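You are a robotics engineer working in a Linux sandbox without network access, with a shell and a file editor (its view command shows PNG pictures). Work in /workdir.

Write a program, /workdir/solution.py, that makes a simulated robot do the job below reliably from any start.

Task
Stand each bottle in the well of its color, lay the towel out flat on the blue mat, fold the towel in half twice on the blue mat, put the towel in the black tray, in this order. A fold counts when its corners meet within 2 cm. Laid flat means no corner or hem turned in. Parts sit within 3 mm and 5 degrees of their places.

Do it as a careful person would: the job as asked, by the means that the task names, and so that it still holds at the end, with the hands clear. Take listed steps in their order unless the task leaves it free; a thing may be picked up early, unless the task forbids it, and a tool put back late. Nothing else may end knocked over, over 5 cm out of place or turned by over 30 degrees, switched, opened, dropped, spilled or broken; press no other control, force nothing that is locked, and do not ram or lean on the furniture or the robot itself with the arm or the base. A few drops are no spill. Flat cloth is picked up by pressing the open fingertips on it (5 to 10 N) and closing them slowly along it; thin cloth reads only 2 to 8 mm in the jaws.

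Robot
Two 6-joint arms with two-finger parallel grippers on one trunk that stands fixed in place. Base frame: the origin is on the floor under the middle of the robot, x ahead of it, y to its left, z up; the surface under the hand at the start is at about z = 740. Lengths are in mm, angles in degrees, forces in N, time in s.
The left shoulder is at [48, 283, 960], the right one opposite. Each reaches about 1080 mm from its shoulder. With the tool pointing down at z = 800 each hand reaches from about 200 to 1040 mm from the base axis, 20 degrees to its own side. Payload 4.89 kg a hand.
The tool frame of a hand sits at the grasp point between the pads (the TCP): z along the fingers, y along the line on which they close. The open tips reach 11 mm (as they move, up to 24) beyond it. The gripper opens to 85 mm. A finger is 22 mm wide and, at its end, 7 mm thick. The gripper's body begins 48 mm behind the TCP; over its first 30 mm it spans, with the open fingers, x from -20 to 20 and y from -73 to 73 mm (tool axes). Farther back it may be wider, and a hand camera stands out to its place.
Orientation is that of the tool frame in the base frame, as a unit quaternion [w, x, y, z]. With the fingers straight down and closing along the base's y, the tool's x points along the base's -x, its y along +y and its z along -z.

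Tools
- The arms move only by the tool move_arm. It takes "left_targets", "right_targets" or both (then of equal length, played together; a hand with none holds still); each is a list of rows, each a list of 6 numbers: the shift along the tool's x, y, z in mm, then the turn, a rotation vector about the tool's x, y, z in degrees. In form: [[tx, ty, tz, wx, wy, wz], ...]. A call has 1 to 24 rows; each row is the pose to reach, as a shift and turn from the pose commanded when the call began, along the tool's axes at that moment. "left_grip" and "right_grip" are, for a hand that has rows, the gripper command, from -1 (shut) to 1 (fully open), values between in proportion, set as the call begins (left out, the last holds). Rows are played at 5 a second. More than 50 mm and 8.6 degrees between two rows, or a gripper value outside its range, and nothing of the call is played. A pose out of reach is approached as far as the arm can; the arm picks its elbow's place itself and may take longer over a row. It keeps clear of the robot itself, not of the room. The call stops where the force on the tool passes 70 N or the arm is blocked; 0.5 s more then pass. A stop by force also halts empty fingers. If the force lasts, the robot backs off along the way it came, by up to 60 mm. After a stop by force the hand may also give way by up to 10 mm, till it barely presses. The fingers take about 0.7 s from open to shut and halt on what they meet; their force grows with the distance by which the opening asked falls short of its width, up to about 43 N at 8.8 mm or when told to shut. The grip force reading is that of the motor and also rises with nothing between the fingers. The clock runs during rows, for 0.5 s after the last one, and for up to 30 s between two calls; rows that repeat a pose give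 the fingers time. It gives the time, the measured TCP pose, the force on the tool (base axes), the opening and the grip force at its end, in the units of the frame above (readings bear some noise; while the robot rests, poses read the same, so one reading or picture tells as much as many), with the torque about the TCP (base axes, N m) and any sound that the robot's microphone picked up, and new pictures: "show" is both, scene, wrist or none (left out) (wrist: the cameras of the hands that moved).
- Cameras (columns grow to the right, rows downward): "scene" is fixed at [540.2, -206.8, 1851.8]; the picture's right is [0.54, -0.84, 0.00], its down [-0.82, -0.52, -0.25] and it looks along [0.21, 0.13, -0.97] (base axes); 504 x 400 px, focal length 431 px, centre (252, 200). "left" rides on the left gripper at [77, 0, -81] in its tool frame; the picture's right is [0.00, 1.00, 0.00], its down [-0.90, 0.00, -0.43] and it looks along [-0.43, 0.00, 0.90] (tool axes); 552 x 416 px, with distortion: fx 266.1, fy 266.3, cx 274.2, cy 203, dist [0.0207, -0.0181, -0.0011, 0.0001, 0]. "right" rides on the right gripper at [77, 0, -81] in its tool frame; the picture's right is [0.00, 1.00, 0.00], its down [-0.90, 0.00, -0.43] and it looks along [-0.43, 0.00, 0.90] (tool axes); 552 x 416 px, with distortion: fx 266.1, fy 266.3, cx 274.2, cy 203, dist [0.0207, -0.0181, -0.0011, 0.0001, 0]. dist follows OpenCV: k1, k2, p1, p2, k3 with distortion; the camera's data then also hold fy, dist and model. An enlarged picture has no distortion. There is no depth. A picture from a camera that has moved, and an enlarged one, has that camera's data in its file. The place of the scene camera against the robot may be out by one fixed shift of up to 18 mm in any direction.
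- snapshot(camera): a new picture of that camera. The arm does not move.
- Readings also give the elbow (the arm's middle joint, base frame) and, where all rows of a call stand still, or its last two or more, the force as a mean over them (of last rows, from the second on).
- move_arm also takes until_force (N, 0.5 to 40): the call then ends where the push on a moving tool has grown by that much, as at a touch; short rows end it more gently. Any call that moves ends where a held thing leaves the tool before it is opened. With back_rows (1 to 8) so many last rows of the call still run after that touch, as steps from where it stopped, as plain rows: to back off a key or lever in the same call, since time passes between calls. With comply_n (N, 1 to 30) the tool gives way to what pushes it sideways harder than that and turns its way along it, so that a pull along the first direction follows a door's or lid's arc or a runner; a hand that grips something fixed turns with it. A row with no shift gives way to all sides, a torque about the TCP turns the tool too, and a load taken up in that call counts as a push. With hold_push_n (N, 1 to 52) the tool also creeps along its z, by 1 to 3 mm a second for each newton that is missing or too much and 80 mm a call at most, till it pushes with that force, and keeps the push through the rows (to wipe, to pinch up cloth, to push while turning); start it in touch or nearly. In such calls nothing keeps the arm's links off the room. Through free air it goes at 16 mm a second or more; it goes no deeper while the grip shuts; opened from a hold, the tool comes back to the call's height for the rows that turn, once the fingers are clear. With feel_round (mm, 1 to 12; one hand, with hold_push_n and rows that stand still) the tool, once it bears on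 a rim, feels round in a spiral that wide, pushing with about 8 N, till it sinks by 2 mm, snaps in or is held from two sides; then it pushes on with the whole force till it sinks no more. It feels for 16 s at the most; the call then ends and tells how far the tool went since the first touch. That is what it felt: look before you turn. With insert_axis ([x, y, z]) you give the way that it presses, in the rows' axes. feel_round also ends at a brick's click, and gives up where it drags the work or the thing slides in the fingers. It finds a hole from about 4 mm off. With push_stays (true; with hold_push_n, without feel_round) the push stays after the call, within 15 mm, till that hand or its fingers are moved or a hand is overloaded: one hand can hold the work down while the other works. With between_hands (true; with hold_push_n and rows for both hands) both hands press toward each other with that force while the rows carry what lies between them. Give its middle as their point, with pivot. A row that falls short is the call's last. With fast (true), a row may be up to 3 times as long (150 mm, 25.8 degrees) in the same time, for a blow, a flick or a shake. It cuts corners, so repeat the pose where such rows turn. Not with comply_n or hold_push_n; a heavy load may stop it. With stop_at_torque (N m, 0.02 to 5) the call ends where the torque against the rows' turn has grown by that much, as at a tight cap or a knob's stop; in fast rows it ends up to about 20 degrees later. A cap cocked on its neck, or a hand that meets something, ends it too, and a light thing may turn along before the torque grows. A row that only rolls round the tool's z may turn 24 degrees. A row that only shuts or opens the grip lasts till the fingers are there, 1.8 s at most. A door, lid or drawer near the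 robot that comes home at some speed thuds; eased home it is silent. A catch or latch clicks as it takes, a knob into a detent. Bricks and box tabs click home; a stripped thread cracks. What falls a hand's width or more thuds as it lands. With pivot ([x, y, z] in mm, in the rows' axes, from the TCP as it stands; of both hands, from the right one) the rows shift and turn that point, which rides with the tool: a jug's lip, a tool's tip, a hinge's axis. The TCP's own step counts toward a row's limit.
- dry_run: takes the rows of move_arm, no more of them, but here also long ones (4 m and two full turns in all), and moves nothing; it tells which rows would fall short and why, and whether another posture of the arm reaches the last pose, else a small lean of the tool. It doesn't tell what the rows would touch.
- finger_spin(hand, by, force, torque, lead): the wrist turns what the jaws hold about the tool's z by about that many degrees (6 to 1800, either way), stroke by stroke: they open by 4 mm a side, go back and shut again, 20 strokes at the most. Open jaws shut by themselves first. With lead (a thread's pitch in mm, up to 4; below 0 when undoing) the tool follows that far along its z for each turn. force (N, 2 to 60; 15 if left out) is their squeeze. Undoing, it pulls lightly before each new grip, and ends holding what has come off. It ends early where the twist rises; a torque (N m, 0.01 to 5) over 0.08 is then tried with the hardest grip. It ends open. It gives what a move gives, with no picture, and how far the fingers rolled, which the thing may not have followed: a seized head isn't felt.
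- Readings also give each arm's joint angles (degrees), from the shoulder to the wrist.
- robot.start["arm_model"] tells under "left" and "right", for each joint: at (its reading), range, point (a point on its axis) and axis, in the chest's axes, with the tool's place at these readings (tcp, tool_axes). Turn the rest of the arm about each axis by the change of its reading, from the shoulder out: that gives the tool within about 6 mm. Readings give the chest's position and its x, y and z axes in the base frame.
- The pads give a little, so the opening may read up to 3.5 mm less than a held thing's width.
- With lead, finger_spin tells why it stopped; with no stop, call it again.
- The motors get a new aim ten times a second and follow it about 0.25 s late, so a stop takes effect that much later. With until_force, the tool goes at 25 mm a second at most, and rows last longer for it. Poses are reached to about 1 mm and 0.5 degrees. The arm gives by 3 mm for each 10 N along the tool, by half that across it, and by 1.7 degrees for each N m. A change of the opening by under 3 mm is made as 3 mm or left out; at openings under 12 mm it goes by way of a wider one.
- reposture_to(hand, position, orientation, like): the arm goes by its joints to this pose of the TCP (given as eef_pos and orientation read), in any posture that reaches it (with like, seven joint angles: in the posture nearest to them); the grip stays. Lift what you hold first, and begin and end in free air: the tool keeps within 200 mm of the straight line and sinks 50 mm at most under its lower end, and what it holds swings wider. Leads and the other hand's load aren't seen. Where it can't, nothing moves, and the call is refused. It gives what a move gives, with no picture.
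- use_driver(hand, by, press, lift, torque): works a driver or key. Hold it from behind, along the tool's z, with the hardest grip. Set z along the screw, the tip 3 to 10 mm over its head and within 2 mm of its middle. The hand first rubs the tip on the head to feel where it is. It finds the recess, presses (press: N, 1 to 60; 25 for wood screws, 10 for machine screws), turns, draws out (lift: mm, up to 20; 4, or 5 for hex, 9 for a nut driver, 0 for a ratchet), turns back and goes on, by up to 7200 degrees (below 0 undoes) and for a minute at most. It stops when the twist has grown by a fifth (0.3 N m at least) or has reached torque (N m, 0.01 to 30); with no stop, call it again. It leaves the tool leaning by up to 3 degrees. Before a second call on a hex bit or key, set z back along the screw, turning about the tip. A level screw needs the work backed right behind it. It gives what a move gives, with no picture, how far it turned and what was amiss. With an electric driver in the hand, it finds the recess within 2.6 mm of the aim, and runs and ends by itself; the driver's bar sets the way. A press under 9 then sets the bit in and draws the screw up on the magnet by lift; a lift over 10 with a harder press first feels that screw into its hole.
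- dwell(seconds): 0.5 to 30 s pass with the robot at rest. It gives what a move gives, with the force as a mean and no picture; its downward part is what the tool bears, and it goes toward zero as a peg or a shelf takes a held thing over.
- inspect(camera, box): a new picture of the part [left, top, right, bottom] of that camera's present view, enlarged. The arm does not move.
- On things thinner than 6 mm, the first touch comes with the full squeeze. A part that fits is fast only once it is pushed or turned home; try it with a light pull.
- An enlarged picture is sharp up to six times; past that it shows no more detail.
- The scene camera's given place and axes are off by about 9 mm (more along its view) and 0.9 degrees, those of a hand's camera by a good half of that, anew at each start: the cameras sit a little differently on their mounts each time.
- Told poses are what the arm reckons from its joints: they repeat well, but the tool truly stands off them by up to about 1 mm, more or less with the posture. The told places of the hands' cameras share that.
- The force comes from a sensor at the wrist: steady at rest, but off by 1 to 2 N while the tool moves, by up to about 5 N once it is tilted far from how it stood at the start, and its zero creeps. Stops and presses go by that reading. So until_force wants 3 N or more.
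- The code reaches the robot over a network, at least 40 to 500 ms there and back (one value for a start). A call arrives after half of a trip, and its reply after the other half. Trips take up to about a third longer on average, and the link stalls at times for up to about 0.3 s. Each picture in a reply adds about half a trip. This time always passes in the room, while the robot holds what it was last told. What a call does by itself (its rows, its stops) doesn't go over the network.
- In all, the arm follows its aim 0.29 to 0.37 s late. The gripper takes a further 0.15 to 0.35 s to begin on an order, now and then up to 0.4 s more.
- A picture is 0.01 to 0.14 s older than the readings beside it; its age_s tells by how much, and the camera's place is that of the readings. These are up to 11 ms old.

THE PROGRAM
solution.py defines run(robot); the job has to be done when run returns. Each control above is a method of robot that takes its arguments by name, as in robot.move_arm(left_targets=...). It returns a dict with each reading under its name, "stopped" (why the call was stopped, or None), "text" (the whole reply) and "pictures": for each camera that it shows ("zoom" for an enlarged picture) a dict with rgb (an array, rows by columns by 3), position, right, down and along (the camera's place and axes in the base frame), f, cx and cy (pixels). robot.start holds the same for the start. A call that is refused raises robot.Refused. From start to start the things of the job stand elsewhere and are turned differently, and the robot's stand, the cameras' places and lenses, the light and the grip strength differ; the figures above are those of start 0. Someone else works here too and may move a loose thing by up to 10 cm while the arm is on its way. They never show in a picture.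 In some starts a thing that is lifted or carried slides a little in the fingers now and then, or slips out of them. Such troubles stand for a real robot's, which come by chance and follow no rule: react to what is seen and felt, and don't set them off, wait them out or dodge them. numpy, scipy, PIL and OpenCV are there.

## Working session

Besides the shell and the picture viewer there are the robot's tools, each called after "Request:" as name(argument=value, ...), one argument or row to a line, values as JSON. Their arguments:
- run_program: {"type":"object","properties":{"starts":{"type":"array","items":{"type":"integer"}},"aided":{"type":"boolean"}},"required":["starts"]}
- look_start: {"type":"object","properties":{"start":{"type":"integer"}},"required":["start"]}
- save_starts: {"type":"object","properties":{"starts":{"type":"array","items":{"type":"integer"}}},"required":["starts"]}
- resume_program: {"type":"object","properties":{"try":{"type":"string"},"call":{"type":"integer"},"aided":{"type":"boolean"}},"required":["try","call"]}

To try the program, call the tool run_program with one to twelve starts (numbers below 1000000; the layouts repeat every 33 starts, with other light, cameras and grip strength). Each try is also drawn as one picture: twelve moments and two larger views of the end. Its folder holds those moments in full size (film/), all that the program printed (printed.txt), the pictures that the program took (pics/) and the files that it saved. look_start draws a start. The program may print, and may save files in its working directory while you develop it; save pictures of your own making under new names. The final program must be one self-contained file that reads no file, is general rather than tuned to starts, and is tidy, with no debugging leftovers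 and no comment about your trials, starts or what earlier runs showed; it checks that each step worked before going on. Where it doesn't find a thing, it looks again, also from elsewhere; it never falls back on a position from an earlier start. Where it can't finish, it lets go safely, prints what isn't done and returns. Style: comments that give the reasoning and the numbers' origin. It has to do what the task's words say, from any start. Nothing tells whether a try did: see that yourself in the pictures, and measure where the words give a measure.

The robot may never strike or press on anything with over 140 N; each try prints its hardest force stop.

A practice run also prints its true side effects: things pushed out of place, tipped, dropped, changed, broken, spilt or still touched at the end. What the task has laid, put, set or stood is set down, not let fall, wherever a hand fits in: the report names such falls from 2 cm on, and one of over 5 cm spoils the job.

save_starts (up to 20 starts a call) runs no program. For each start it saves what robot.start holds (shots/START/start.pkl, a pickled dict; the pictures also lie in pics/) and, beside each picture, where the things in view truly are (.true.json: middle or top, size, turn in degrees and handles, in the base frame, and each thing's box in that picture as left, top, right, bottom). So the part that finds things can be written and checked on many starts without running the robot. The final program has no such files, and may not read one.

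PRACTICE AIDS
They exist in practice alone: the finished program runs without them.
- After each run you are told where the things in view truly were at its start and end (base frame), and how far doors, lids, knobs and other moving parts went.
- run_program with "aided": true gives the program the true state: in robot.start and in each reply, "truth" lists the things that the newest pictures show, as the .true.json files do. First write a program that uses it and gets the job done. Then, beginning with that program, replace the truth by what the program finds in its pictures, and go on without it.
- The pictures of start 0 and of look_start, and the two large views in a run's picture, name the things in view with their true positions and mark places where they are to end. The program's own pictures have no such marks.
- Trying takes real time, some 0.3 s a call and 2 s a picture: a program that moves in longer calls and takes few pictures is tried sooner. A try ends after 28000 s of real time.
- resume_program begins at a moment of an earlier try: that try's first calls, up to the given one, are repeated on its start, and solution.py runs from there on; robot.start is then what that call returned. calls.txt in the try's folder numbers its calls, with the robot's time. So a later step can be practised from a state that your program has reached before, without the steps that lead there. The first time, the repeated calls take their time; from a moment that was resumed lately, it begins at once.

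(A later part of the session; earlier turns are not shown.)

```bash
cd /workdir/dev; cat parts/00_head.py parts/05_dev.py parts/10_vision.py parts/20_motion.py
```

```text
import itertools
from typing import NamedTuple

import cv2
import numpy as np
from scipy.optimize import least_squares
from scipy.spatial.transform import Rotation
import time as _time, pickle as _pickle
_T0 = _time.time()
_NV = [0]
LOGFILE = "log.txt"
np.set_printoptions(precision=1, suppress=True, linewidth=220)


def log(*a):
    if LOGFILE is None:
        print(*a)
        return
    with open(LOGFILE, "a") as f:
        print(*a, file=f)


_CALLS = [0]


def log_state(b, aims, options):
    r = b.state
    extra = [l for l in r["text"].split("\n") if not l.startswith(("clock", "left", "right", "chest"))]
    log(f"  [#{_CALLS[0]} {r['clock']:.1f}s/{_time.time() - _T0:.0f}]",
        *[f"{h[0].upper()}{np.array(r[h + '_eef_pos'])} e{np.array(r[h + '_eef_pos']) - aims[h]} F{np.array(r[h + '_force'])} w{r[h + '_width']}"
          + (f" T{100 * np.array(r[h + '_ft_torque']) @ b.pose(h).axes} lev{np.degrees(b.pose(h).axes[2, 1]):.2f}" if "hold_push_n" in options else "") for h in aims],
        {k: (round(v, 2) if isinstance(v, float) else v) for k, v in options.items()} or "", extra or "")


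class DevStop(BaseException):
    pass


LIMIT = [1e9]


def keep_view(view, picture, b):
    _NV[0] += 1
    view.number = _NV[0]
    if _time.time() - _T0 > LIMIT[0]:
        raise DevStop()
    log(f"  view {_NV[0]} {view.camera}")
    with open(f"v{_NV[0]:03d}.pkl", "wb") as f:
        _pickle.dump(dict(camera=view.camera, picture=picture, fix=b.fixes[view.camera], gain=view.gain,
                          state={**{k: v for k, v in b.state.items() if k != "pictures"}, "truth": _TRUTH[0]}), f)


def truth(b, name):
    for t in _TRUTH[0] or []:
        if name in t["name"]:
            return t.get("own_corners") or (t.get("centre") or t.get("top"), t.get("yaw"), t.get("tilt"))
    return ''


_TRUTH = [None]


class Spy:
    def __init__(self, robot):
        self._r, self.start, self.Refused = robot, robot.start, robot.Refused

    def __getattr__(self, name):
        def call(**k):
            _CALLS[0] += 1
            r = getattr(self._r, name)(**k)
            if r.get("truth"):
                _TRUTH[0] = r["truth"]
            return r
        return call


def tlog(note, *more):
    for t in _TRUTH[0] or []:
        if t["name"] == "towel":
            c = np.array(t["own_corners"])
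            d = np.linalg.norm(c[:, None] - c[None], axis=2)
            return log(f"T #{_CALLS[0]} {note}", c.astype(int).tolist(), t["lies_open"], t["top_z"], "d01 %.0f d23 %.0f d03 %.0f d12 %.0f max %.0f" % (d[0, 1], d[2, 3], d[0, 3], d[1, 2], d.max()), *more)
    log(f"T #{_CALLS[0]} {note} no truth", *more)


def peek(body, note):
    if _TRUTH[0] is not None:
        body.robot.snapshot(camera="scene")
        tlog(note)


def dump_bench(bench):
    _pickle.dump(dict(fixes=bench.body.fixes, poses=bench.poses, near_edge=bench.near_edge, bottles={c: tuple(b) for c, b in bench.bottles.items()},
                      arm_model=bench.body.robot.start["arm_model"]), open("bench.pkl", "wb"))


MAX_STEPS = [14]


def STEP_HOOK(job):
    MAX_STEPS[0] -= 1
    if MAX_STEPS[0] < 0:
        raise DevStop()


def noted(outline):
    if outline:
        tlog("look", f"v{outline.view.number} area {outline.area / TOWEL_SIZE.prod():.3f} open {outline.open_share():.2f}", *outline.box(), outline.narrowest(), [(*c.point.round().astype(int).tolist(), round(c.score, 1)) for c in outline.corners])


SHOTS = [False]


def shot(body, note):
    if SHOTS[0]:
        for hand in SHOTS[0]:
            body._view(hand, body.robot.snapshot(camera=hand)["pictures"][hand])
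        tlog(note)
# ---------------------------------------------------------------- geometry

UP = np.array([0.0, 0.0, 1.0])
TABLE_Z = 740.0     # given with the task; every contact is still made by feel
MAT_Z = 742.0       # the mat is 2 mm thick
CADDY_Z = 776.0     # the caddy is a block 36 mm high


def unit(v):
    v = np.asarray(v, float)
    return v / np.maximum(np.linalg.norm(v, axis=-1, keepdims=True), 1e-9)


def dist(a, b):
    return float(np.linalg.norm(np.subtract(a, b)))


def polar(degrees):
    a = np.radians(degrees)
    return np.stack([np.cos(a), np.sin(a)], -1)


def heading(v):
    return float(np.degrees(np.arctan2(v[1], v[0])))


def wrap(degrees, period=360.0):
    return (degrees + period / 2) % period - period / 2


def left_of(v):
    v = np.asarray(v, float)
    return np.stack([-v[..., 1], v[..., 0]], -1)


def cross(a, b):
    return (left_of(a) * b).sum(-1)


def at_height(xy, z):
    xy = np.asarray(xy, float)[..., :2]
    return np.concatenate([xy, np.broadcast_to(z, xy.shape[:-1])[..., None]], -1)


def turned(xy, degrees):
    """Points of the plane turned about the origin (both arguments broadcast)."""
    d = polar(degrees)
    xy = np.asarray(xy, float)
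    return xy[..., :1] * d + xy[..., 1:2] * left_of(d)


def placed(xy, pose):
    """Points given in the frame of a thing that lies at pose (x, y, turn)."""
    return np.asarray(pose[:2]) + turned(xy, pose[2])


def local(xy, pose):
    return turned(np.asarray(xy, float)[..., :2] - np.asarray(pose[:2]), -pose[2])


def rotation(rotvec_degrees):
    return Rotation.from_rotvec(rotvec_degrees, degrees=True).as_matrix()


def rotvec(matrix):
    return Rotation.from_matrix(matrix).as_rotvec(degrees=True)


def grid(*axes):
    """All combinations of the given values, one to a row."""
    return np.stack(np.meshgrid(*axes, indexing="ij"), -1).reshape(-1, len(axes))


def around(reach, step):
    n = int(round(reach / step))
    return np.arange(-n, n + 1) * float(step)


# ---------------------------------------------------------------- pictures

UNSEEN, OTHER, TABLE, MAT, DARK, WHITE, RED, ORANGE, YELLOW, GREEN, BLUE, PURPLE = range(12)
COLOR_NAMES = {WHITE: "white", YELLOW: "yellow", ORANGE: "orange", RED: "red",
               PURPLE: "purple", BLUE: "blue", GREEN: "green"}

# Hue (degrees), saturation and value of each class, measured in pictures that were
# balanced so that the green table reads TABLE_RGB. Later rows overrule earlier ones.
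TABLE_RGB = np.array([96.0, 132.0, 96.0])
COLOR_RANGES = [
    (WHITE, (0, 360), (0.00, 0.24), (0.38, 9)),
    (TABLE, (88, 165), (0.17, 0.47), (0.20, 9)),
    (MAT, (195, 240), (0.32, 0.66), (0.20, 9)),
    (RED, (340, 360), (0.52, 1), (0.22, 9)),
    (RED, (0, 11), (0.52, 1), (0.22, 9)),
    (ORANGE, (11, 37), (0.62, 1), (0.38, 9)),
    (YELLOW, (39, 78), (0.55, 1), (0.33, 9)),
    (ORANGE, (11, 42), (0.50, 1), (0.66, 9)),     # overexposed
    (YELLOW, (48, 85), (0.44, 1), (0.66, 9)),     # overexposed
    (GREEN, (95, 165), (0.47, 1), (0.18, 9)),
    (BLUE, (212, 248), (0.66, 1), (0.20, 9)),
    (PURPLE, (252, 305), (0.40, 1), (0.18, 9)),
    (DARK, (0, 360), (0.00, 0.40), (0.00, 0.30)),
    (DARK, (0, 360), (0.00, 1), (0.00, 0.16)),
]


def disc(diameter):
    n = 2 * int(diameter / 2) + 1
    return cv2.getStructuringElement(cv2.MORPH_ELLIPSE, (n, n))


class View:
    """A picture and its camera. `fix` is the measured error of the camera's mount: a shift
    (mm) and a turn (degrees) in the camera's own axes."""

    def __init__(self, camera, picture, fix, last_gain=None):
        self.camera = camera
        self.told_position = np.array(picture["position"], float)
        told = np.array([picture["right"], picture["down"], picture["along"]], float).T
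        self.told_axes = Rotation.from_matrix(told).as_matrix()
        self.focal = np.array([picture["f"], picture.get("fy", picture["f"])], float)
        self.centre = np.array([picture["cx"], picture["cy"]], float) - 0.5
        self.lens = np.array(picture.get("dist", np.zeros(5)), float)
        self.set_fix(fix)
        rgb = np.ascontiguousarray(picture["rgb"][..., :3], np.uint8)
        self.gain = self._balance(rgb, last_gain)
        self.rgb = (rgb * self.gain).astype(np.float32)
        self.hsv = cv2.cvtColor(cv2.GaussianBlur(self.rgb, (0, 0), 0.8) / 255, cv2.COLOR_RGB2HSV)
        self.labels = np.full(rgb.shape[:2], OTHER, np.uint8)
        for label, *ranges in COLOR_RANGES:
            low, high = np.array(ranges, float).T
            self.labels[cv2.inRange(self.hsv, low, high) > 0] = label
        # The gloss along the blue bottle's back has the color of the mat.
        between = cv2.morphologyEx((self.labels == BLUE).astype(np.uint8), cv2.MORPH_CLOSE, disc(19))
        self.labels[(between > 0) & (self.labels == MAT)] = BLUE

    @staticmethod
    def _balance(rgb, last_gain):
        """Gains that undo the light and the camera's cast; the last ones if too little table shows."""
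        green = cv2.inRange(cv2.cvtColor(rgb, cv2.COLOR_RGB2HSV), (38, 40, 40), (88, 120, 255)) > 0
        if green.mean() > 0.1:
            return TABLE_RGB / np.median(rgb[green], 0)
        return np.ones(3) if last_gain is None else last_gain

    def set_fix(self, fix):
        self.position = self.told_position + self.told_axes @ fix[:3]
        self.axes = self.told_axes @ rotation(fix[3:])

    def project(self, points):
        d = (np.asarray(points, float) - self.position) @ self.axes
        n = np.clip(d[..., :2] / np.maximum(d[..., 2:], 1e-3), -1.8, 1.8)
        if self.lens.any():
            k1, k2, p1, p2, k3 = self.lens
            x, y = n[..., 0], n[..., 1]
            r2 = np.minimum(x * x + y * y, 2.2)     # the polynomial only holds within the picture
            radial = 1 + r2 * (k1 + r2 * (k2 + r2 * k3))
            n = np.stack([x * radial + 2 * p1 * x * y + p2 * (r2 + 2 * x * x),
                          y * radial + p1 * (r2 + 2 * y * y) + 2 * p2 * x * y], -1)
        return n * self.focal + self.centre

    def own_rays(self, points):
        """Directions to the points in the camera's axes: what the pixels say, whatever the fix."""
        return (np.asarray(points, float) - self.position) @ self.axes

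    def on_plane(self, own_rays, z):
        rays = own_rays @ self.axes.T
        return self.position + rays * ((z - self.position[2]) / rays[..., 2])[..., None]

    def label_at(self, points):
        u, v = np.moveaxis(np.rint(self.project(points)).astype(int), -1, 0)
        rows, columns = self.labels.shape
        inside = (u >= 0) & (u < columns) & (v >= 0) & (v < rows)
        return np.where(inside, self.labels[v.clip(0, rows - 1), u.clip(0, columns - 1)], UNSEEN)

    def color_at(self, points):
        """Colors at a two-dimensional array of points."""
        pixels = self.project(points).astype(np.float32)
        return cv2.remap(self.rgb, pixels[..., 0], pixels[..., 1], cv2.INTER_LINEAR,
                         borderMode=cv2.BORDER_REPLICATE)

    def pixel_size(self, point):
        return dist(point, self.position) / self.focal[0]

    def find_edges(self, points, normals, inner, reach):
        """Looks along each normal, `reach` mm to both sides, for the step from the class `inner`
        to something else. Returns the steps' offsets (mm) and which of them are clear."""
        steps = np.linspace(-reach, reach, 41)
        line = points[:, None] + normals[:, None] * steps[:, None]
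        colors = self.color_at(line)
        start, change = colors[:, :4].mean(1), colors[:, -4:].mean(1) - colors[:, :4].mean(1)
        contrast = np.linalg.norm(change, axis=1)
        share = np.einsum("nkc,nc->nk", colors - start[:, None], change) / np.maximum(contrast, 1)[:, None] ** 2
        # The area under a sharpened step gives its place to a fraction of a pixel.
        offsets = reach * (1 - 2 * np.clip(2.5 * share - 0.75, 0, 1).mean(1))
        first, last = self.label_at(line[:, 2]), self.label_at(line[:, -3])
        clear = (first == inner) & (last != UNSEEN) & (last != inner) & (contrast > 15)
        return offsets, clear & (np.abs(offsets) < 0.75 * reach), last


# ---------------------------------------------------------------- flat things: mat, caddy, tray

class Pattern:
    """A flat thing as seen from above: spots of known color to search by, and edges (point,
    outward normal, class inside, class outside or UNSEEN for any) to measure by."""

    def __init__(self, z, period, spots, edges):
        self.z, self.period = z, period
        self.spots, self.spot_labels = (np.array(column) for column in zip(*spots))
        self.edges, self.normals, self.inner, self.outer = (np.array(column) for column in zip(*edges))

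    def scores(self, view, poses):
        points = poses[:, None, :2] + turned(self.spots, poses[:, 2:3])
        return (view.label_at(at_height(points, self.z)) == self.spot_labels).mean(1)

    def search(self, view, centres, turns):
        """The best pose, coarse to fine, and the share of the spots that agree with it."""
        poses = np.array([[*c, t] for c in centres for t in turns])
        scores = np.concatenate([self.scores(view, part) for part in np.array_split(poses, len(poses) // 4000 + 1)])
        found = []
        for pose in poses[np.argsort(-scores)[:10]]:
            for reach in (12.0, 4.0):
                near = pose + grid(*[around(reach, reach / 3)] * 3)
                scores = self.scores(view, near)
                pose = near[scores >= scores.max() - 1e-9].mean(0)
            found.append((pose, scores.max()))
        return max(found, key=lambda f: f[1])

    def misfit(self, view, pose, sighting):
        """Distances (mm) of the edge points in a sighting from the edges at this pose."""
        index, rays = sighting
        seen = local(view.on_plane(rays, self.z), pose)
        return ((seen - self.edges[index]) * self.normals[index]).sum(1)

    def measure(self, view, pose):
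        """Refines a pose by the edges. Returns it with the sighting of the edge points."""
        size = view.pixel_size(at_height(pose, self.z))
        for reach in (max(8.0, 5 * size), max(4.0, 4 * size), max(3.0, 3.5 * size)):
            points = at_height(placed(self.edges, pose), self.z)
            normals = at_height(turned(self.normals, pose[2]), 0.0)
            offsets, clear, beyond = view.find_edges(points, normals, self.inner, reach)
            index = np.flatnonzero(clear & ((self.outer == UNSEEN) | (beyond == self.outer)))
            sighting = index, view.own_rays((points + normals * offsets[:, None])[index])
            if len(index) < 12:
                break
            start = pose    # a slight pull to the start keeps a thing put where few edges show
            pose = least_squares(lambda p: np.r_[self.misfit(view, p, sighting), 0.02 * (p - start)],
                                 start, loss="soft_l1", f_scale=size / 2).x
        return pose, sighting


def rectangle_pattern(z, size, label, corner):
    """A plain rectangle on the table whose corners are rounded over `corner` mm."""
    half = np.array(size) / 2
    spots = [(p, label) for p in grid(*[np.linspace(-0.6, 0.6, 3)] * 2) * half]
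    edges = []
    for normal in polar([0, 90, 180, 270]):
        out, length = abs(normal @ half), abs(left_of(normal) @ half) - corner
        for s in np.linspace(-length, length, 6):
            point = normal * out + left_of(normal) * s
            spots += [(point - normal * 11, label), (point + normal * 11, TABLE)]
        for s in np.linspace(-length, length, 30):
            edges.append((normal * out + left_of(normal) * s, normal, label, TABLE))
    return Pattern(z, 180, spots, edges)


# The color wheel, measured in pictures: six sectors in this order anticlockwise, out to a
# radius of 77 mm, round a white disc of 30 mm; the wells are 35 mm wide.
SECTORS = (ORANGE, RED, PURPLE, BLUE, GREEN, YELLOW)
WHEEL_RADIUS, DISC_RADIUS, RING_RADIUS = 77.0, 30.0, 55.0
CADDY_SIZE = np.array([170.0, 156.0])
WELL_FLOOR_Z = 748.0    # by feel: the wells are 28 mm deep
WELLS = {WHITE: np.zeros(2), **{color: RING_RADIUS * polar(60 * k) for k, color in enumerate(SECTORS)}}


def wheel_pattern():
    spots, edges = [], []
    for k, color in enumerate(SECTORS):
        for side in (-1, 1):
            spots.append((24 * polar(60 * k + 15 * side), WHITE))
            spots += [(r * polar(60 * k + a * side), color) for r, a in ((38, 21), (52, 24), (68, 24), (71, 16))]
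        for a in 60 * k + np.arange(-25, 26, 5):
            edges.append((DISC_RADIUS * polar(a), polar(a), WHITE, color))
            if abs(a - 60 * k) > 5:     # in the middle of a sector the well comes too near the rim
                edges.append((WHEEL_RADIUS * polar(a), polar(a), color, UNSEEN))
        for r in np.arange(36, 73, 3):
            edges.append((r * polar(60 * k + 30), polar(60 * k + 120), color, SECTORS[(k + 1) % 6]))
    return Pattern(CADDY_Z, 360, spots, edges)


MAT_SIZE, TRAY_SIZE = (380.0, 450.0), (194.0, 244.0)    # measured, mm
TRAY_FLOOR_Z, TRAY_RIM_Z = 744.0, 764.0
PATTERNS = {"mat": rectangle_pattern(MAT_Z, MAT_SIZE, MAT, 15),
            # A slanted view shows the tray's near wall too: its outline fits best at half height.
            "tray": rectangle_pattern((TABLE_Z + TRAY_RIM_Z) / 2, np.add(TRAY_SIZE, 7), DARK, 30),
            "caddy": wheel_pattern()}

# How far a camera's mount may be off, from the robot's data sheet (mm and degrees per axis).
MOUNT_ERROR = {"left": np.repeat([4.0, 0.5], 3), "right": np.repeat([4.0, 0.5], 3),
               "scene": np.repeat([15.0, 1.0], 3)}


def fit_cameras(sightings, poses):
    """Finds the cameras' fixes and the things' poses that make all sightings (view, name of
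    the thing, edge points) agree. Returns both, and each sighting's median misfit in pixels."""
    cameras, names = list(MOUNT_ERROR), list(poses)
    spread = np.concatenate([MOUNT_ERROR[camera] for camera in cameras])

    def split(x):
        return (dict(zip(cameras, x[:len(spread)].reshape(-1, 6))),
                dict(zip(names, x[len(spread):].reshape(-1, 3))))

    def misfits(x):
        fixes, where = split(x)
        parts = []
        for view, name, sighting in sightings:
            view.set_fix(fixes[view.camera])
            pattern = PATTERNS[name]
            size = view.pixel_size(at_height(where[name], pattern.z))
            parts.append(pattern.misfit(view, where[name], sighting) / size)
        return parts

    def residuals(x):
        return np.concatenate(misfits(x) + [x[:len(spread)] / spread])

    x = np.concatenate([np.zeros(len(spread))] + [poses[name] for name in names])
    x = least_squares(residuals, x).x
    x = least_squares(residuals, x, loss="soft_l1", f_scale=0.5).x
    return (*split(x), [np.median(np.abs(part)) if len(part) else 0.0 for part in misfits(x)])
# ---------------------------------------------------------------- arms

HANDS = ("left", "right")
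SIDE = {"left": 1.0, "right": -1.0}
FINGERS_DOWN = np.diag([-1.0, 1.0, -1.0])
CAMERA_IN_TOOL = np.array([77.0, 0.0, -81.0])
OPEN = 85.0
FINGER_HALF = 11.0


class Pose(NamedTuple):
    point: np.ndarray
    axes: np.ndarray

    def shifted(self, by):
        return Pose(self.point + by, self.axes)

    def raised_to(self, z):
        return Pose(at_height(self.point, z), self.axes)

    def backed(self, by):
        return self.shifted(-by * self.axes[:, 2])

    @property
    def tip(self):
        """Where the fingers end when they are shut."""
        return self.point + tip_reach(0) * self.axes[:, 2]


def tip_reach(width):
    """How far the fingers end beyond the TCP at this opening, found by touching the mat."""
    return float(np.interp(width, [0, 30, 45, 60, OPEN], [25, 24, 22.5, 19.4, 11]))


def tool_axes(yaw, tilt=0.0, toward=None):
    """Fingers down with the camera on the side opposite to the heading `yaw`, then leaned so
    that the tips point `tilt` degrees toward the heading `toward` (by default `yaw`)."""
    axis = at_height(-left_of(polar(yaw if toward is None else toward)), 0.0)
    return rotation(axis * tilt) @ rotation(UP * yaw) @ FINGERS_DOWN


def turn_between(a, b):
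    """Rotation vector (degrees) of the shortest turn from direction a to direction b."""
    axis = np.cross(a, b)
    return unit(axis) * np.degrees(np.arctan2(np.linalg.norm(axis), np.dot(a, b)))


class Arm:
    """Reach of one arm in its working posture (elbow up), from the robot's own arm model."""

    def __init__(self, hand, start):
        model = start["arm_model"][hand]
        joints, axes = np.array(model["point"], float), np.array(model["axis"], float)
        self.base = np.array(start["chest position"], float) + joints[0]
        self.sideways = (joints[5] - joints[0]) @ axes[1]       # of the wrist from the arm's plane
        self.stretch = sum(np.linalg.norm(np.cross(joints[b] - joints[a], axes[1])) for a, b in ((1, 3), (3, 4)))
        self.wrist = abs((joints[6] - joints[5]) @ axes[5])
        self.hand = abs((model["tcp"] - joints[5]) @ axes[6])

    def posture(self, pose):
        """Heading of the arm's plane, length of the stretched part, and the last two joints."""
        z = pose.axes[:, 2]
        centre = pose.point - self.hand * z - self.base
        radius = max(np.hypot(*centre[:2]), abs(self.sideways) + 1)
        plane = heading(centre) - np.degrees(np.arcsin(self.sideways / radius))
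        across = at_height(left_of(polar(plane)), 0.0)
        link = unit(np.cross(z, across))
        length = np.linalg.norm(centre - across * self.sideways - link * self.wrist)
        roll = np.degrees(np.arctan2(pose.axes[:, 1] @ link, -pose.axes[:, 0] @ link))
        return plane, length, np.degrees(np.arccos(z @ across)), roll

    def reaches(self, pose, spare=12.0):
        """With `spare` mm left in the elbow, clear of the wrist's dead points and the roll's stops."""
        _, length, bend, roll = self.posture(pose)
        return 260 < length < self.stretch - spare and 22 < bend < 158 and abs(roll) < 165

    def nearest(self, pose):
        """The pose, drawn in toward the shoulder as far as it takes to reach it."""
        inward = at_height(unit((self.base - pose.point)[:2]), 0.0)
        return pose.shifted(inward * max(0.0, 1.1 * (self.posture(pose)[1] - self.stretch + 25)))

    def leaning(self, tip, yaw, toward=None):
        """The pose with the shut fingers' tips at this point, leaned away from the shoulder (or
        `toward` a heading) as little as it takes to reach it: 45 degrees add 140 mm at the table
        and 220 mm high above it."""
        for tilt in range(0, 65, 5):
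            axes = tool_axes(yaw, tilt, heading(tip - self.base) if toward is None else toward)
            pose = Pose(tip - tip_reach(0) * axes[:, 2], axes)
            if self.posture(pose)[1] < self.stretch - 25:
                break
        return self.nearest(pose)

    def coordinates(self, pose):
        """Point, lean and yaw. The yaw is counted so that a straight blend of two such
        vectors never takes the roll joint across its stop."""
        lean = turn_between(-UP, pose.axes[:, 2])
        yaw = heading(-(rotation(-lean) @ pose.axes)[:, 0])
        plane, _, _, roll = self.posture(pose)
        near = plane - roll
        return np.r_[pose.point, lean, near + wrap(yaw - near)]

    @staticmethod
    def pose(coordinates):
        return Pose(coordinates[:3], rotation(coordinates[3:6]) @ tool_axes(coordinates[6]))


class Body:
    """The robot: moves in the base frame, and pictures with the cameras' measured fixes."""

    def __init__(self, robot):
        self.robot = robot
        self.state = robot.start
        self.arms = {hand: Arm(hand, robot.start) for hand in HANDS}
        self.fixes = {camera: np.zeros(6) for camera in MOUNT_ERROR}
        self.gains = {}

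    def pose(self, hand):
        w, x, y, z = self.state[hand + "_orientation"]
        return Pose(np.array(self.state[hand + "_eef_pos"], float), Rotation.from_quat([x, y, z, w]).as_matrix())

    def width(self, hand):
        return self.state[hand + "_width"]

    def force(self, hand):
        return np.array(self.state[hand + "_force"], float)

    def _rows(self, paths, step, turn):
        """Cuts the paths (lists of poses, equally long) into rows of at most `step` mm and `turn` degrees."""
        knots = {hand: np.array([self.arms[hand].coordinates(p) for p in [self.pose(hand), *path]])
                 for hand, path in paths.items()}
        counts = 1
        for k in knots.values():
            change = np.diff(k, axis=0)
            angle = np.linalg.norm(change[:, 3:6], axis=1) + np.abs(change[:, 6])
            need = np.maximum(np.linalg.norm(change[:, :3], axis=1) / step, angle / turn)
            counts = np.maximum(counts, np.ceil(need - 1e-6).astype(int))
        times = np.concatenate([i + np.arange(1, n + 1) / n for i, n in enumerate(counts)])
        if len(times) > 2:      # ease into the end, so that the arm does not swing past it
            times = np.r_[times[:-1], times[-1] - 0.3 * (times[-1] - times[-2]), times[-1]]
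        return {hand: [Arm.pose(np.array([np.interp(t, np.arange(len(k)), c) for c in k.T])) for t in times]
                for hand, k in knots.items()}

    def move(self, paths, step=45.0, turn=8.0, rest=0, widths=None, show=None, **options):
        """Moves each hand to its pose, or through its list of poses, and waits `rest` rows.
        Returns why the robot stopped early, or None."""
        paths = {hand: [path] if isinstance(path, Pose) else list(path) for hand, path in paths.items()}
        rows = {hand: r + r[-1:] * rest for hand, r in self._rows(paths, step, turn).items()}
        for hand, width in (widths or {}).items():
            options[hand + "_grip"] = float(np.clip(2 * width / OPEN - 1, -1, 1))
        origin = {hand: self.pose(hand) for hand in rows}
        total = len(next(iter(rows.values())))
        for first in range(0, total, 24):
            call = dict(options)
            for hand, (point, axes) in origin.items():
                part = rows[hand][first:first + 24]
                call[hand + "_targets"] = [[*map(float, (p.point - point) @ axes), *map(float, rotvec(axes.T @ p.axes))]
                                           for p in part]
                origin[hand] = part[-1]
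            if show and first + 24 >= total:
                call["show"] = show
            self.state = self.robot.move_arm(**call)
            log_state(self, {h: r[-1].point for h, r in rows.items()}, options)  #DEV
            if self.state["stopped"]:
                return self.state["stopped"]
            if "hold_push_n" not in options and any(dist(self.pose(h).point, origin[h].point) > 12 for h in rows):
                return "out of reach"
        return None

    def stay(self, hands, rows=1, **options):
        """Rows that stand still: to open or shut the fingers, or to press."""
        return self.move({hand: self.pose(hand) for hand in hands}, rest=rows - 1, **options)

    def settle(self, hand, pose, within=0.7):
        """Makes up for the millimetre or so by which a move falls beside its aim."""
        for _ in range(2):
            if dist(self.pose(hand).point, pose.point) > within:
                self.move({hand: pose}, rest=1)

    def view(self, camera):
        """The picture that came with the last move, or else a new one."""
        picture = (self.state.get("pictures") or {}).get(camera)
        if picture is None:
            picture = self.robot.snapshot(camera=camera)["pictures"][camera]
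        return self._view(camera, picture)

    def _view(self, camera, picture):
        view = View(camera, picture, self.fixes[camera], self.gains.get(camera))
        self.gains[camera] = view.gain
        keep_view(view, picture, self)  #DEV
        return view

    def close_up(self, whole, points):
        """An enlarged picture of the part of the view `whole` in which these points lie."""
        pixels = whole.project(points).reshape(-1, 2)
        size = np.array(whole.labels.shape[::-1], float)
        half = size / 2 * np.clip((np.ptp(pixels, axis=0) / size).max(), 1 / 6, 1)
        middle = np.clip((pixels.min(0) + pixels.max(0)) / 2, half, size - half)
        box = [int(round(c)) for c in (*(middle - half), *(middle + half))]
        return self._view(whole.camera, self.robot.inspect(camera=whole.camera, box=box)["pictures"]["zoom"])


def hand_points(width):
    """Points on the outside of a hand (tool frame): fingers, their links, body and camera."""
    parts = [grid([-11, 0, 11], side * (width / 2 + np.array([0, thick])), [z])
             for side in (-1, 1) for z, thick in ((22, 7), (10, 9), (-2, 11), (-14, 14))]
    parts += [grid([-15, 0, 15], side * (width / 2 + np.linspace(0, thick, 4)), [z])
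              for side in (-1, 1) for z, thick in ((-24, 20), (-36, 28))]
    parts.append(grid([-20, 0, 20], np.linspace(-68, 68, 12), [-48, -63, -78]))
    parts.append(grid(np.linspace(-38, 38, 7), np.linspace(-38, 38, 7), [-80, -110, -140]))
    parts.append(CAMERA_IN_TOOL + grid([-24, -12, 0, 12, 24], [-24, -12, 0, 12, 24], [-30, -10, 10]))
    return np.concatenate(parts).astype(float)
```

```bash
cd /workdir/dev; cat parts/35_cloth_vision.py
```

```text
# ---------------------------------------------------------------- seeing the towel

TOWEL_SIZE = np.array([296.0, 396.0])   # measured lying flat; the stripes run the long way
LAYER = 1.2                             # thickness of the cloth, by feel
STRIPE_INSET = 15.0                     # the outer stripes run 11.5 and 18.5 mm from the long hems


def is_beige(rgb):
    """The towel's ground: its red is 1.06 of its green and 1.25 of its blue. The arms are greyer."""
    red, green, blue = np.moveaxis(rgb, -1, 0)
    return (red > 0.96 * green) & (red < 1.2 * green) & (red > 1.13 * blue) & (red < 1.55 * blue) & (red > 70)


def is_pale(rgb):
    """The mat's and the table's red is 0.7 of their green: this limit lies half way to the
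    towel's, and so marks a blurred hem in its middle."""
    return (rgb[..., 0] > 0.93 * rgb[..., 1]) & (rgb[..., 0] > 48)


class Corner(NamedTuple):
    point: np.ndarray
    inward: np.ndarray      # halves its angle
    hem: np.ndarray         # along the side that has a stripe beside it: the long hem
    angle: float
    score: float            # 1 if it looks like one of the towel's own corners, 0 if not at all

    @property
    def across(self):
        """Square to the long hem, into the cloth."""
        return left_of(self.hem) * np.sign(cross(self.hem, self.inward))

    @property
    def short_hem(self):
        return 2 * (self.inward @ self.hem) * self.inward - self.hem


class Outline:
    """The towel as one view shows it from above, on a grid of millimetres from `low` to `high`.
    `allowed` tells where it can lie: the floor, the caddy and the card are beige too."""

    def __init__(self, view, low, high, allowed, z=MAT_Z + 2 * LAYER):
        self.view, self.low, self.z = view, np.floor(low), z
        xy = np.stack(np.meshgrid(*[np.arange(a, b) for a, b in zip(self.low, high)]), -1)
        colors = view.color_at(at_height(xy, z))
        usable = allowed(xy) & (view.label_at(at_height(xy, z)) != UNSEEN)
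        sure = cv2.morphologyEx((is_beige(colors) & usable).astype(np.uint8), cv2.MORPH_OPEN, disc(3))
        self.beige = is_pale(colors) & usable & (cv2.dilate(sure, disc(13)) > 0)
        # The stripes are as blue as the mat and 6 mm wide: closing the gaps takes them in.
        count, parts = cv2.connectedComponents(cv2.morphologyEx(self.beige.astype(np.uint8), cv2.MORPH_CLOSE, disc(13)))
        # What else is pale on the table has no stripes.
        sizes = np.minimum(np.bincount(parts[sure > 0], minlength=count),
                           30 * np.bincount(parts[colors[..., 2] > colors[..., 0]], minlength=count))
        sizes[0] = 0
        self.points, self.corners, self.area = np.zeros((0, 2)), [], 0.0
        if sizes.max() > 1000:
            contour = max(cv2.findContours((parts == sizes.argmax()).astype(np.uint8), cv2.RETR_EXTERNAL,
                                           cv2.CHAIN_APPROX_NONE)[0], key=len)
            self._trace(contour[:, 0].astype(float) + self.low)

    def _trace(self, points):
        """Spaces the outline's points evenly, anticlockwise, and finds its corners."""
        points = sum(np.roll(points, k, 0) for k in range(-2, 3)) / 5
        signed = cross(points, np.roll(points, -1, 0)).sum() / 2
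        points = points if signed > 0 else points[::-1]
        lengths = np.r_[0, np.cumsum(np.linalg.norm(np.diff(points, axis=0), axis=1))]
        points = np.stack([np.interp(np.arange(lengths[-1]), lengths, c) for c in points.T], 1)
        self.normals = -left_of(unit(np.roll(points, -4, 0) - np.roll(points, 4, 0)))
        self.points, self.area = points + 0.5 * self.normals, abs(signed) + len(points) / 2
        self.centre = (points.min(0) + points.max(0)) / 2
        ahead, behind = unit(np.roll(points, -24, 0) - points), unit(np.roll(points, 24, 0) - points)
        angles = np.degrees(np.arctan2(cross(ahead, behind), (ahead * behind).sum(1))) % 360
        sharpest = np.min([np.roll(angles, k) for k in range(-22, 23)], 0)
        self.corners = [self._corner(i) for i in np.flatnonzero((angles == sharpest) & (angles < 140))]

    def _corner(self, index):
        tip = self.points[index]
        sides = [self.points.take(index + way * np.arange(5, 36), 0, mode="wrap") for way in (1, -1)]
        a, b = (unit(side[-12:].mean(0) - side[:12].mean(0)) for side in sides)
        angle = np.degrees(np.arctan2(cross(a, b), a @ b)) % 360
        if not 30 < angle < 150:
            return Corner(tip, unit(sides[0][-1] + sides[1][-1] - 2 * tip), a, angle, 0.0)
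        meeting = sides[0].mean(0) + a * cross(sides[1].mean(0) - sides[0].mean(0), b) / cross(a, b)
        blunt = dist(meeting, tip)
        score, hem, _ = max((self._striped(meeting, a, b), a, 0), (self._striped(meeting, b, a), b, 1), key=lambda s: s[0])
        score *= np.interp(abs(angle - 90), [15, 45], [1, 0.3]) * np.interp(blunt, [5, 14], [1, 0.3])
        return Corner(meeting if blunt < 6 else tip, unit(a + b), hem, angle, float(score))

    def _beige_share(self, points):
        u, v = np.rint(points - self.low).astype(int).T
        return self.beige[v.clip(0, len(self.beige) - 1), u.clip(0, self.beige.shape[1] - 1)].mean()

    def _striped(self, corner, hem, other):
        """How well the cloth shows a stripe at its proper distance from this side of a corner."""
        def beige(insets):
            spots = grid(np.arange(7, 42, 2), insets)
            return self._beige_share(corner + other * (spots[:, 1:] / abs(cross(hem, other))) + hem * spots[:, :1])

        return max(beige([inset - 7]) * (1 - beige([inset])) * beige([inset + 9, inset + 18])
                   for inset in STRIPE_INSET + around(5, 1))

    def stripe_runs_on(self, corner):
        """How much of a corner's stripe still shows 110 to 190 mm on, from 0 to 1."""
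        steps = np.arange(110, 190, 2.0)[:, None]
        lines = [corner.point + corner.across * (STRIPE_INSET + shift) + steps * turned(corner.hem, turn)
                 for shift, turn in grid(around(8, 2), around(10, 1))]
        return max((1 - self._beige_share(line)) * self._beige_share(line + 12 * corner.across)
                   * self._beige_share(line - 8 * corner.across) for line in lines)

    def __bool__(self):
        return bool(self.area > 2500)

    def open_share(self):
        """Share of the outline that borders on the bare table or mat, and not on something in the way."""
        labels = [self.view.label_at(at_height(self.points + self.normals * out, self.z)) for out in (5, 12)]
        return float(np.isin(labels, (TABLE, MAT)).any(0).mean())

    def extreme(self, direction):
        return self.points[np.argmax(self.points @ direction)]

    def corner_near(self, point, within):
        near = [corner for corner in self.corners if dist(corner.point, point) < within]
        return min(near, key=lambda corner: dist(corner.point, point) - 15 * corner.score, default=None)

    def covers(self, point):
        return bool(self) and cv2.pointPolygonTest(self.points.astype(np.float32), tuple(map(float, point)), True) > -5

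    def box(self):
        """The smallest rectangle round it: pose (x, y, turn within 45 degrees) and size."""
        turn = wrap(cv2.minAreaRect(self.points.astype(np.float32))[2], 90)
        points = turned(self.points, -turn)
        return np.r_[turned((points.min(0) + points.max(0)) / 2, turn), turn], np.ptp(points, axis=0)

    def narrowest(self):
        """Its least extents along the two sides of that rectangle, the outer tenths left out."""
        pose, size = self.box()
        points = local(self.points, pose)
        return np.array([min(np.ptp(points[np.abs(points[:, 1 - k] - station) < 4, k])
                             for station in np.linspace(-0.4, 0.4, 13) * size[1 - k]) for k in (0, 1)])

    def four_corners(self):
        """Near right, far right, far left, near left; those that are blunt score nothing."""
        found = []
        for outward in polar(self.box()[0][2] + np.array([-135, -45, 45, 135])):
            tip = self.extreme(outward)
            found.append(self.corner_near(tip, 12) or Corner(tip, -outward, left_of(outward), 180.0, 0.0))
        return found

    def side_at(self, point, outward, half_length=10.0):
        """Where the outline crosses the line through `point` in the direction `outward`."""
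        offsets = self.points - point
        near = (np.abs(cross(outward, offsets)) < half_length) & (self.normals @ outward > 0.3)
        return point + outward * np.median(offsets[near] @ outward) if near.any() else None


def strip_of(view, middle, outward, along, across, z):
    """Colors of a straight strip of the table: one row for each offset in `along` the edge
    through `middle`, one column for each offset in `across` it, outward."""
    xy = middle + along[:, None, None] * left_of(outward) + across[None, :, None] * outward
    return view.color_at(at_height(xy, z))


def hem_offset(view, middle, outward, half_length, reach=25.0, z=MAT_Z + LAYER):
    """How far outward of `middle` the cloth ends, or None if no straight edge shows there."""
    along, across = around(half_length, 1.0), around(reach, 0.25)
    cloth = is_pale(strip_of(view, middle, outward, along, across, z))
    share = cloth.mean(0)
    if share[:8].mean() < 0.6 or share[-8:].mean() > 0.2:
        return None
    return float(across[np.flatnonzero(share > 0.5 * share[:8].mean())[-1]])


def ledge(view, hem, outward, half_length, reach=24.0):
    """Width of the bare strip between a hem and the edge of a layer that lies on it, or 0. Seen
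    from outside, that edge shows as a step from its dark side to its lit top."""
    across = -np.arange(1.0, reach, 0.25)
    colors = strip_of(view, hem, outward, around(half_length, 1.0), across, MAT_Z + 2 * LAYER)
    light = cv2.GaussianBlur(np.log(colors[..., 0] + 10), (0, 0), 1.5)
    steps = np.median(light[:, 6:] - light[:, :-6], axis=0)
    log("ledge", np.round(steps[6:].max(), 3), -across[9 + steps[6:].argmax()], np.round(np.sort(steps[6:])[-12], 3))  #DEV
    return float(-across[9 + steps[6:].argmax()]) if steps[6:].max() > 0.12 else 0.0
```

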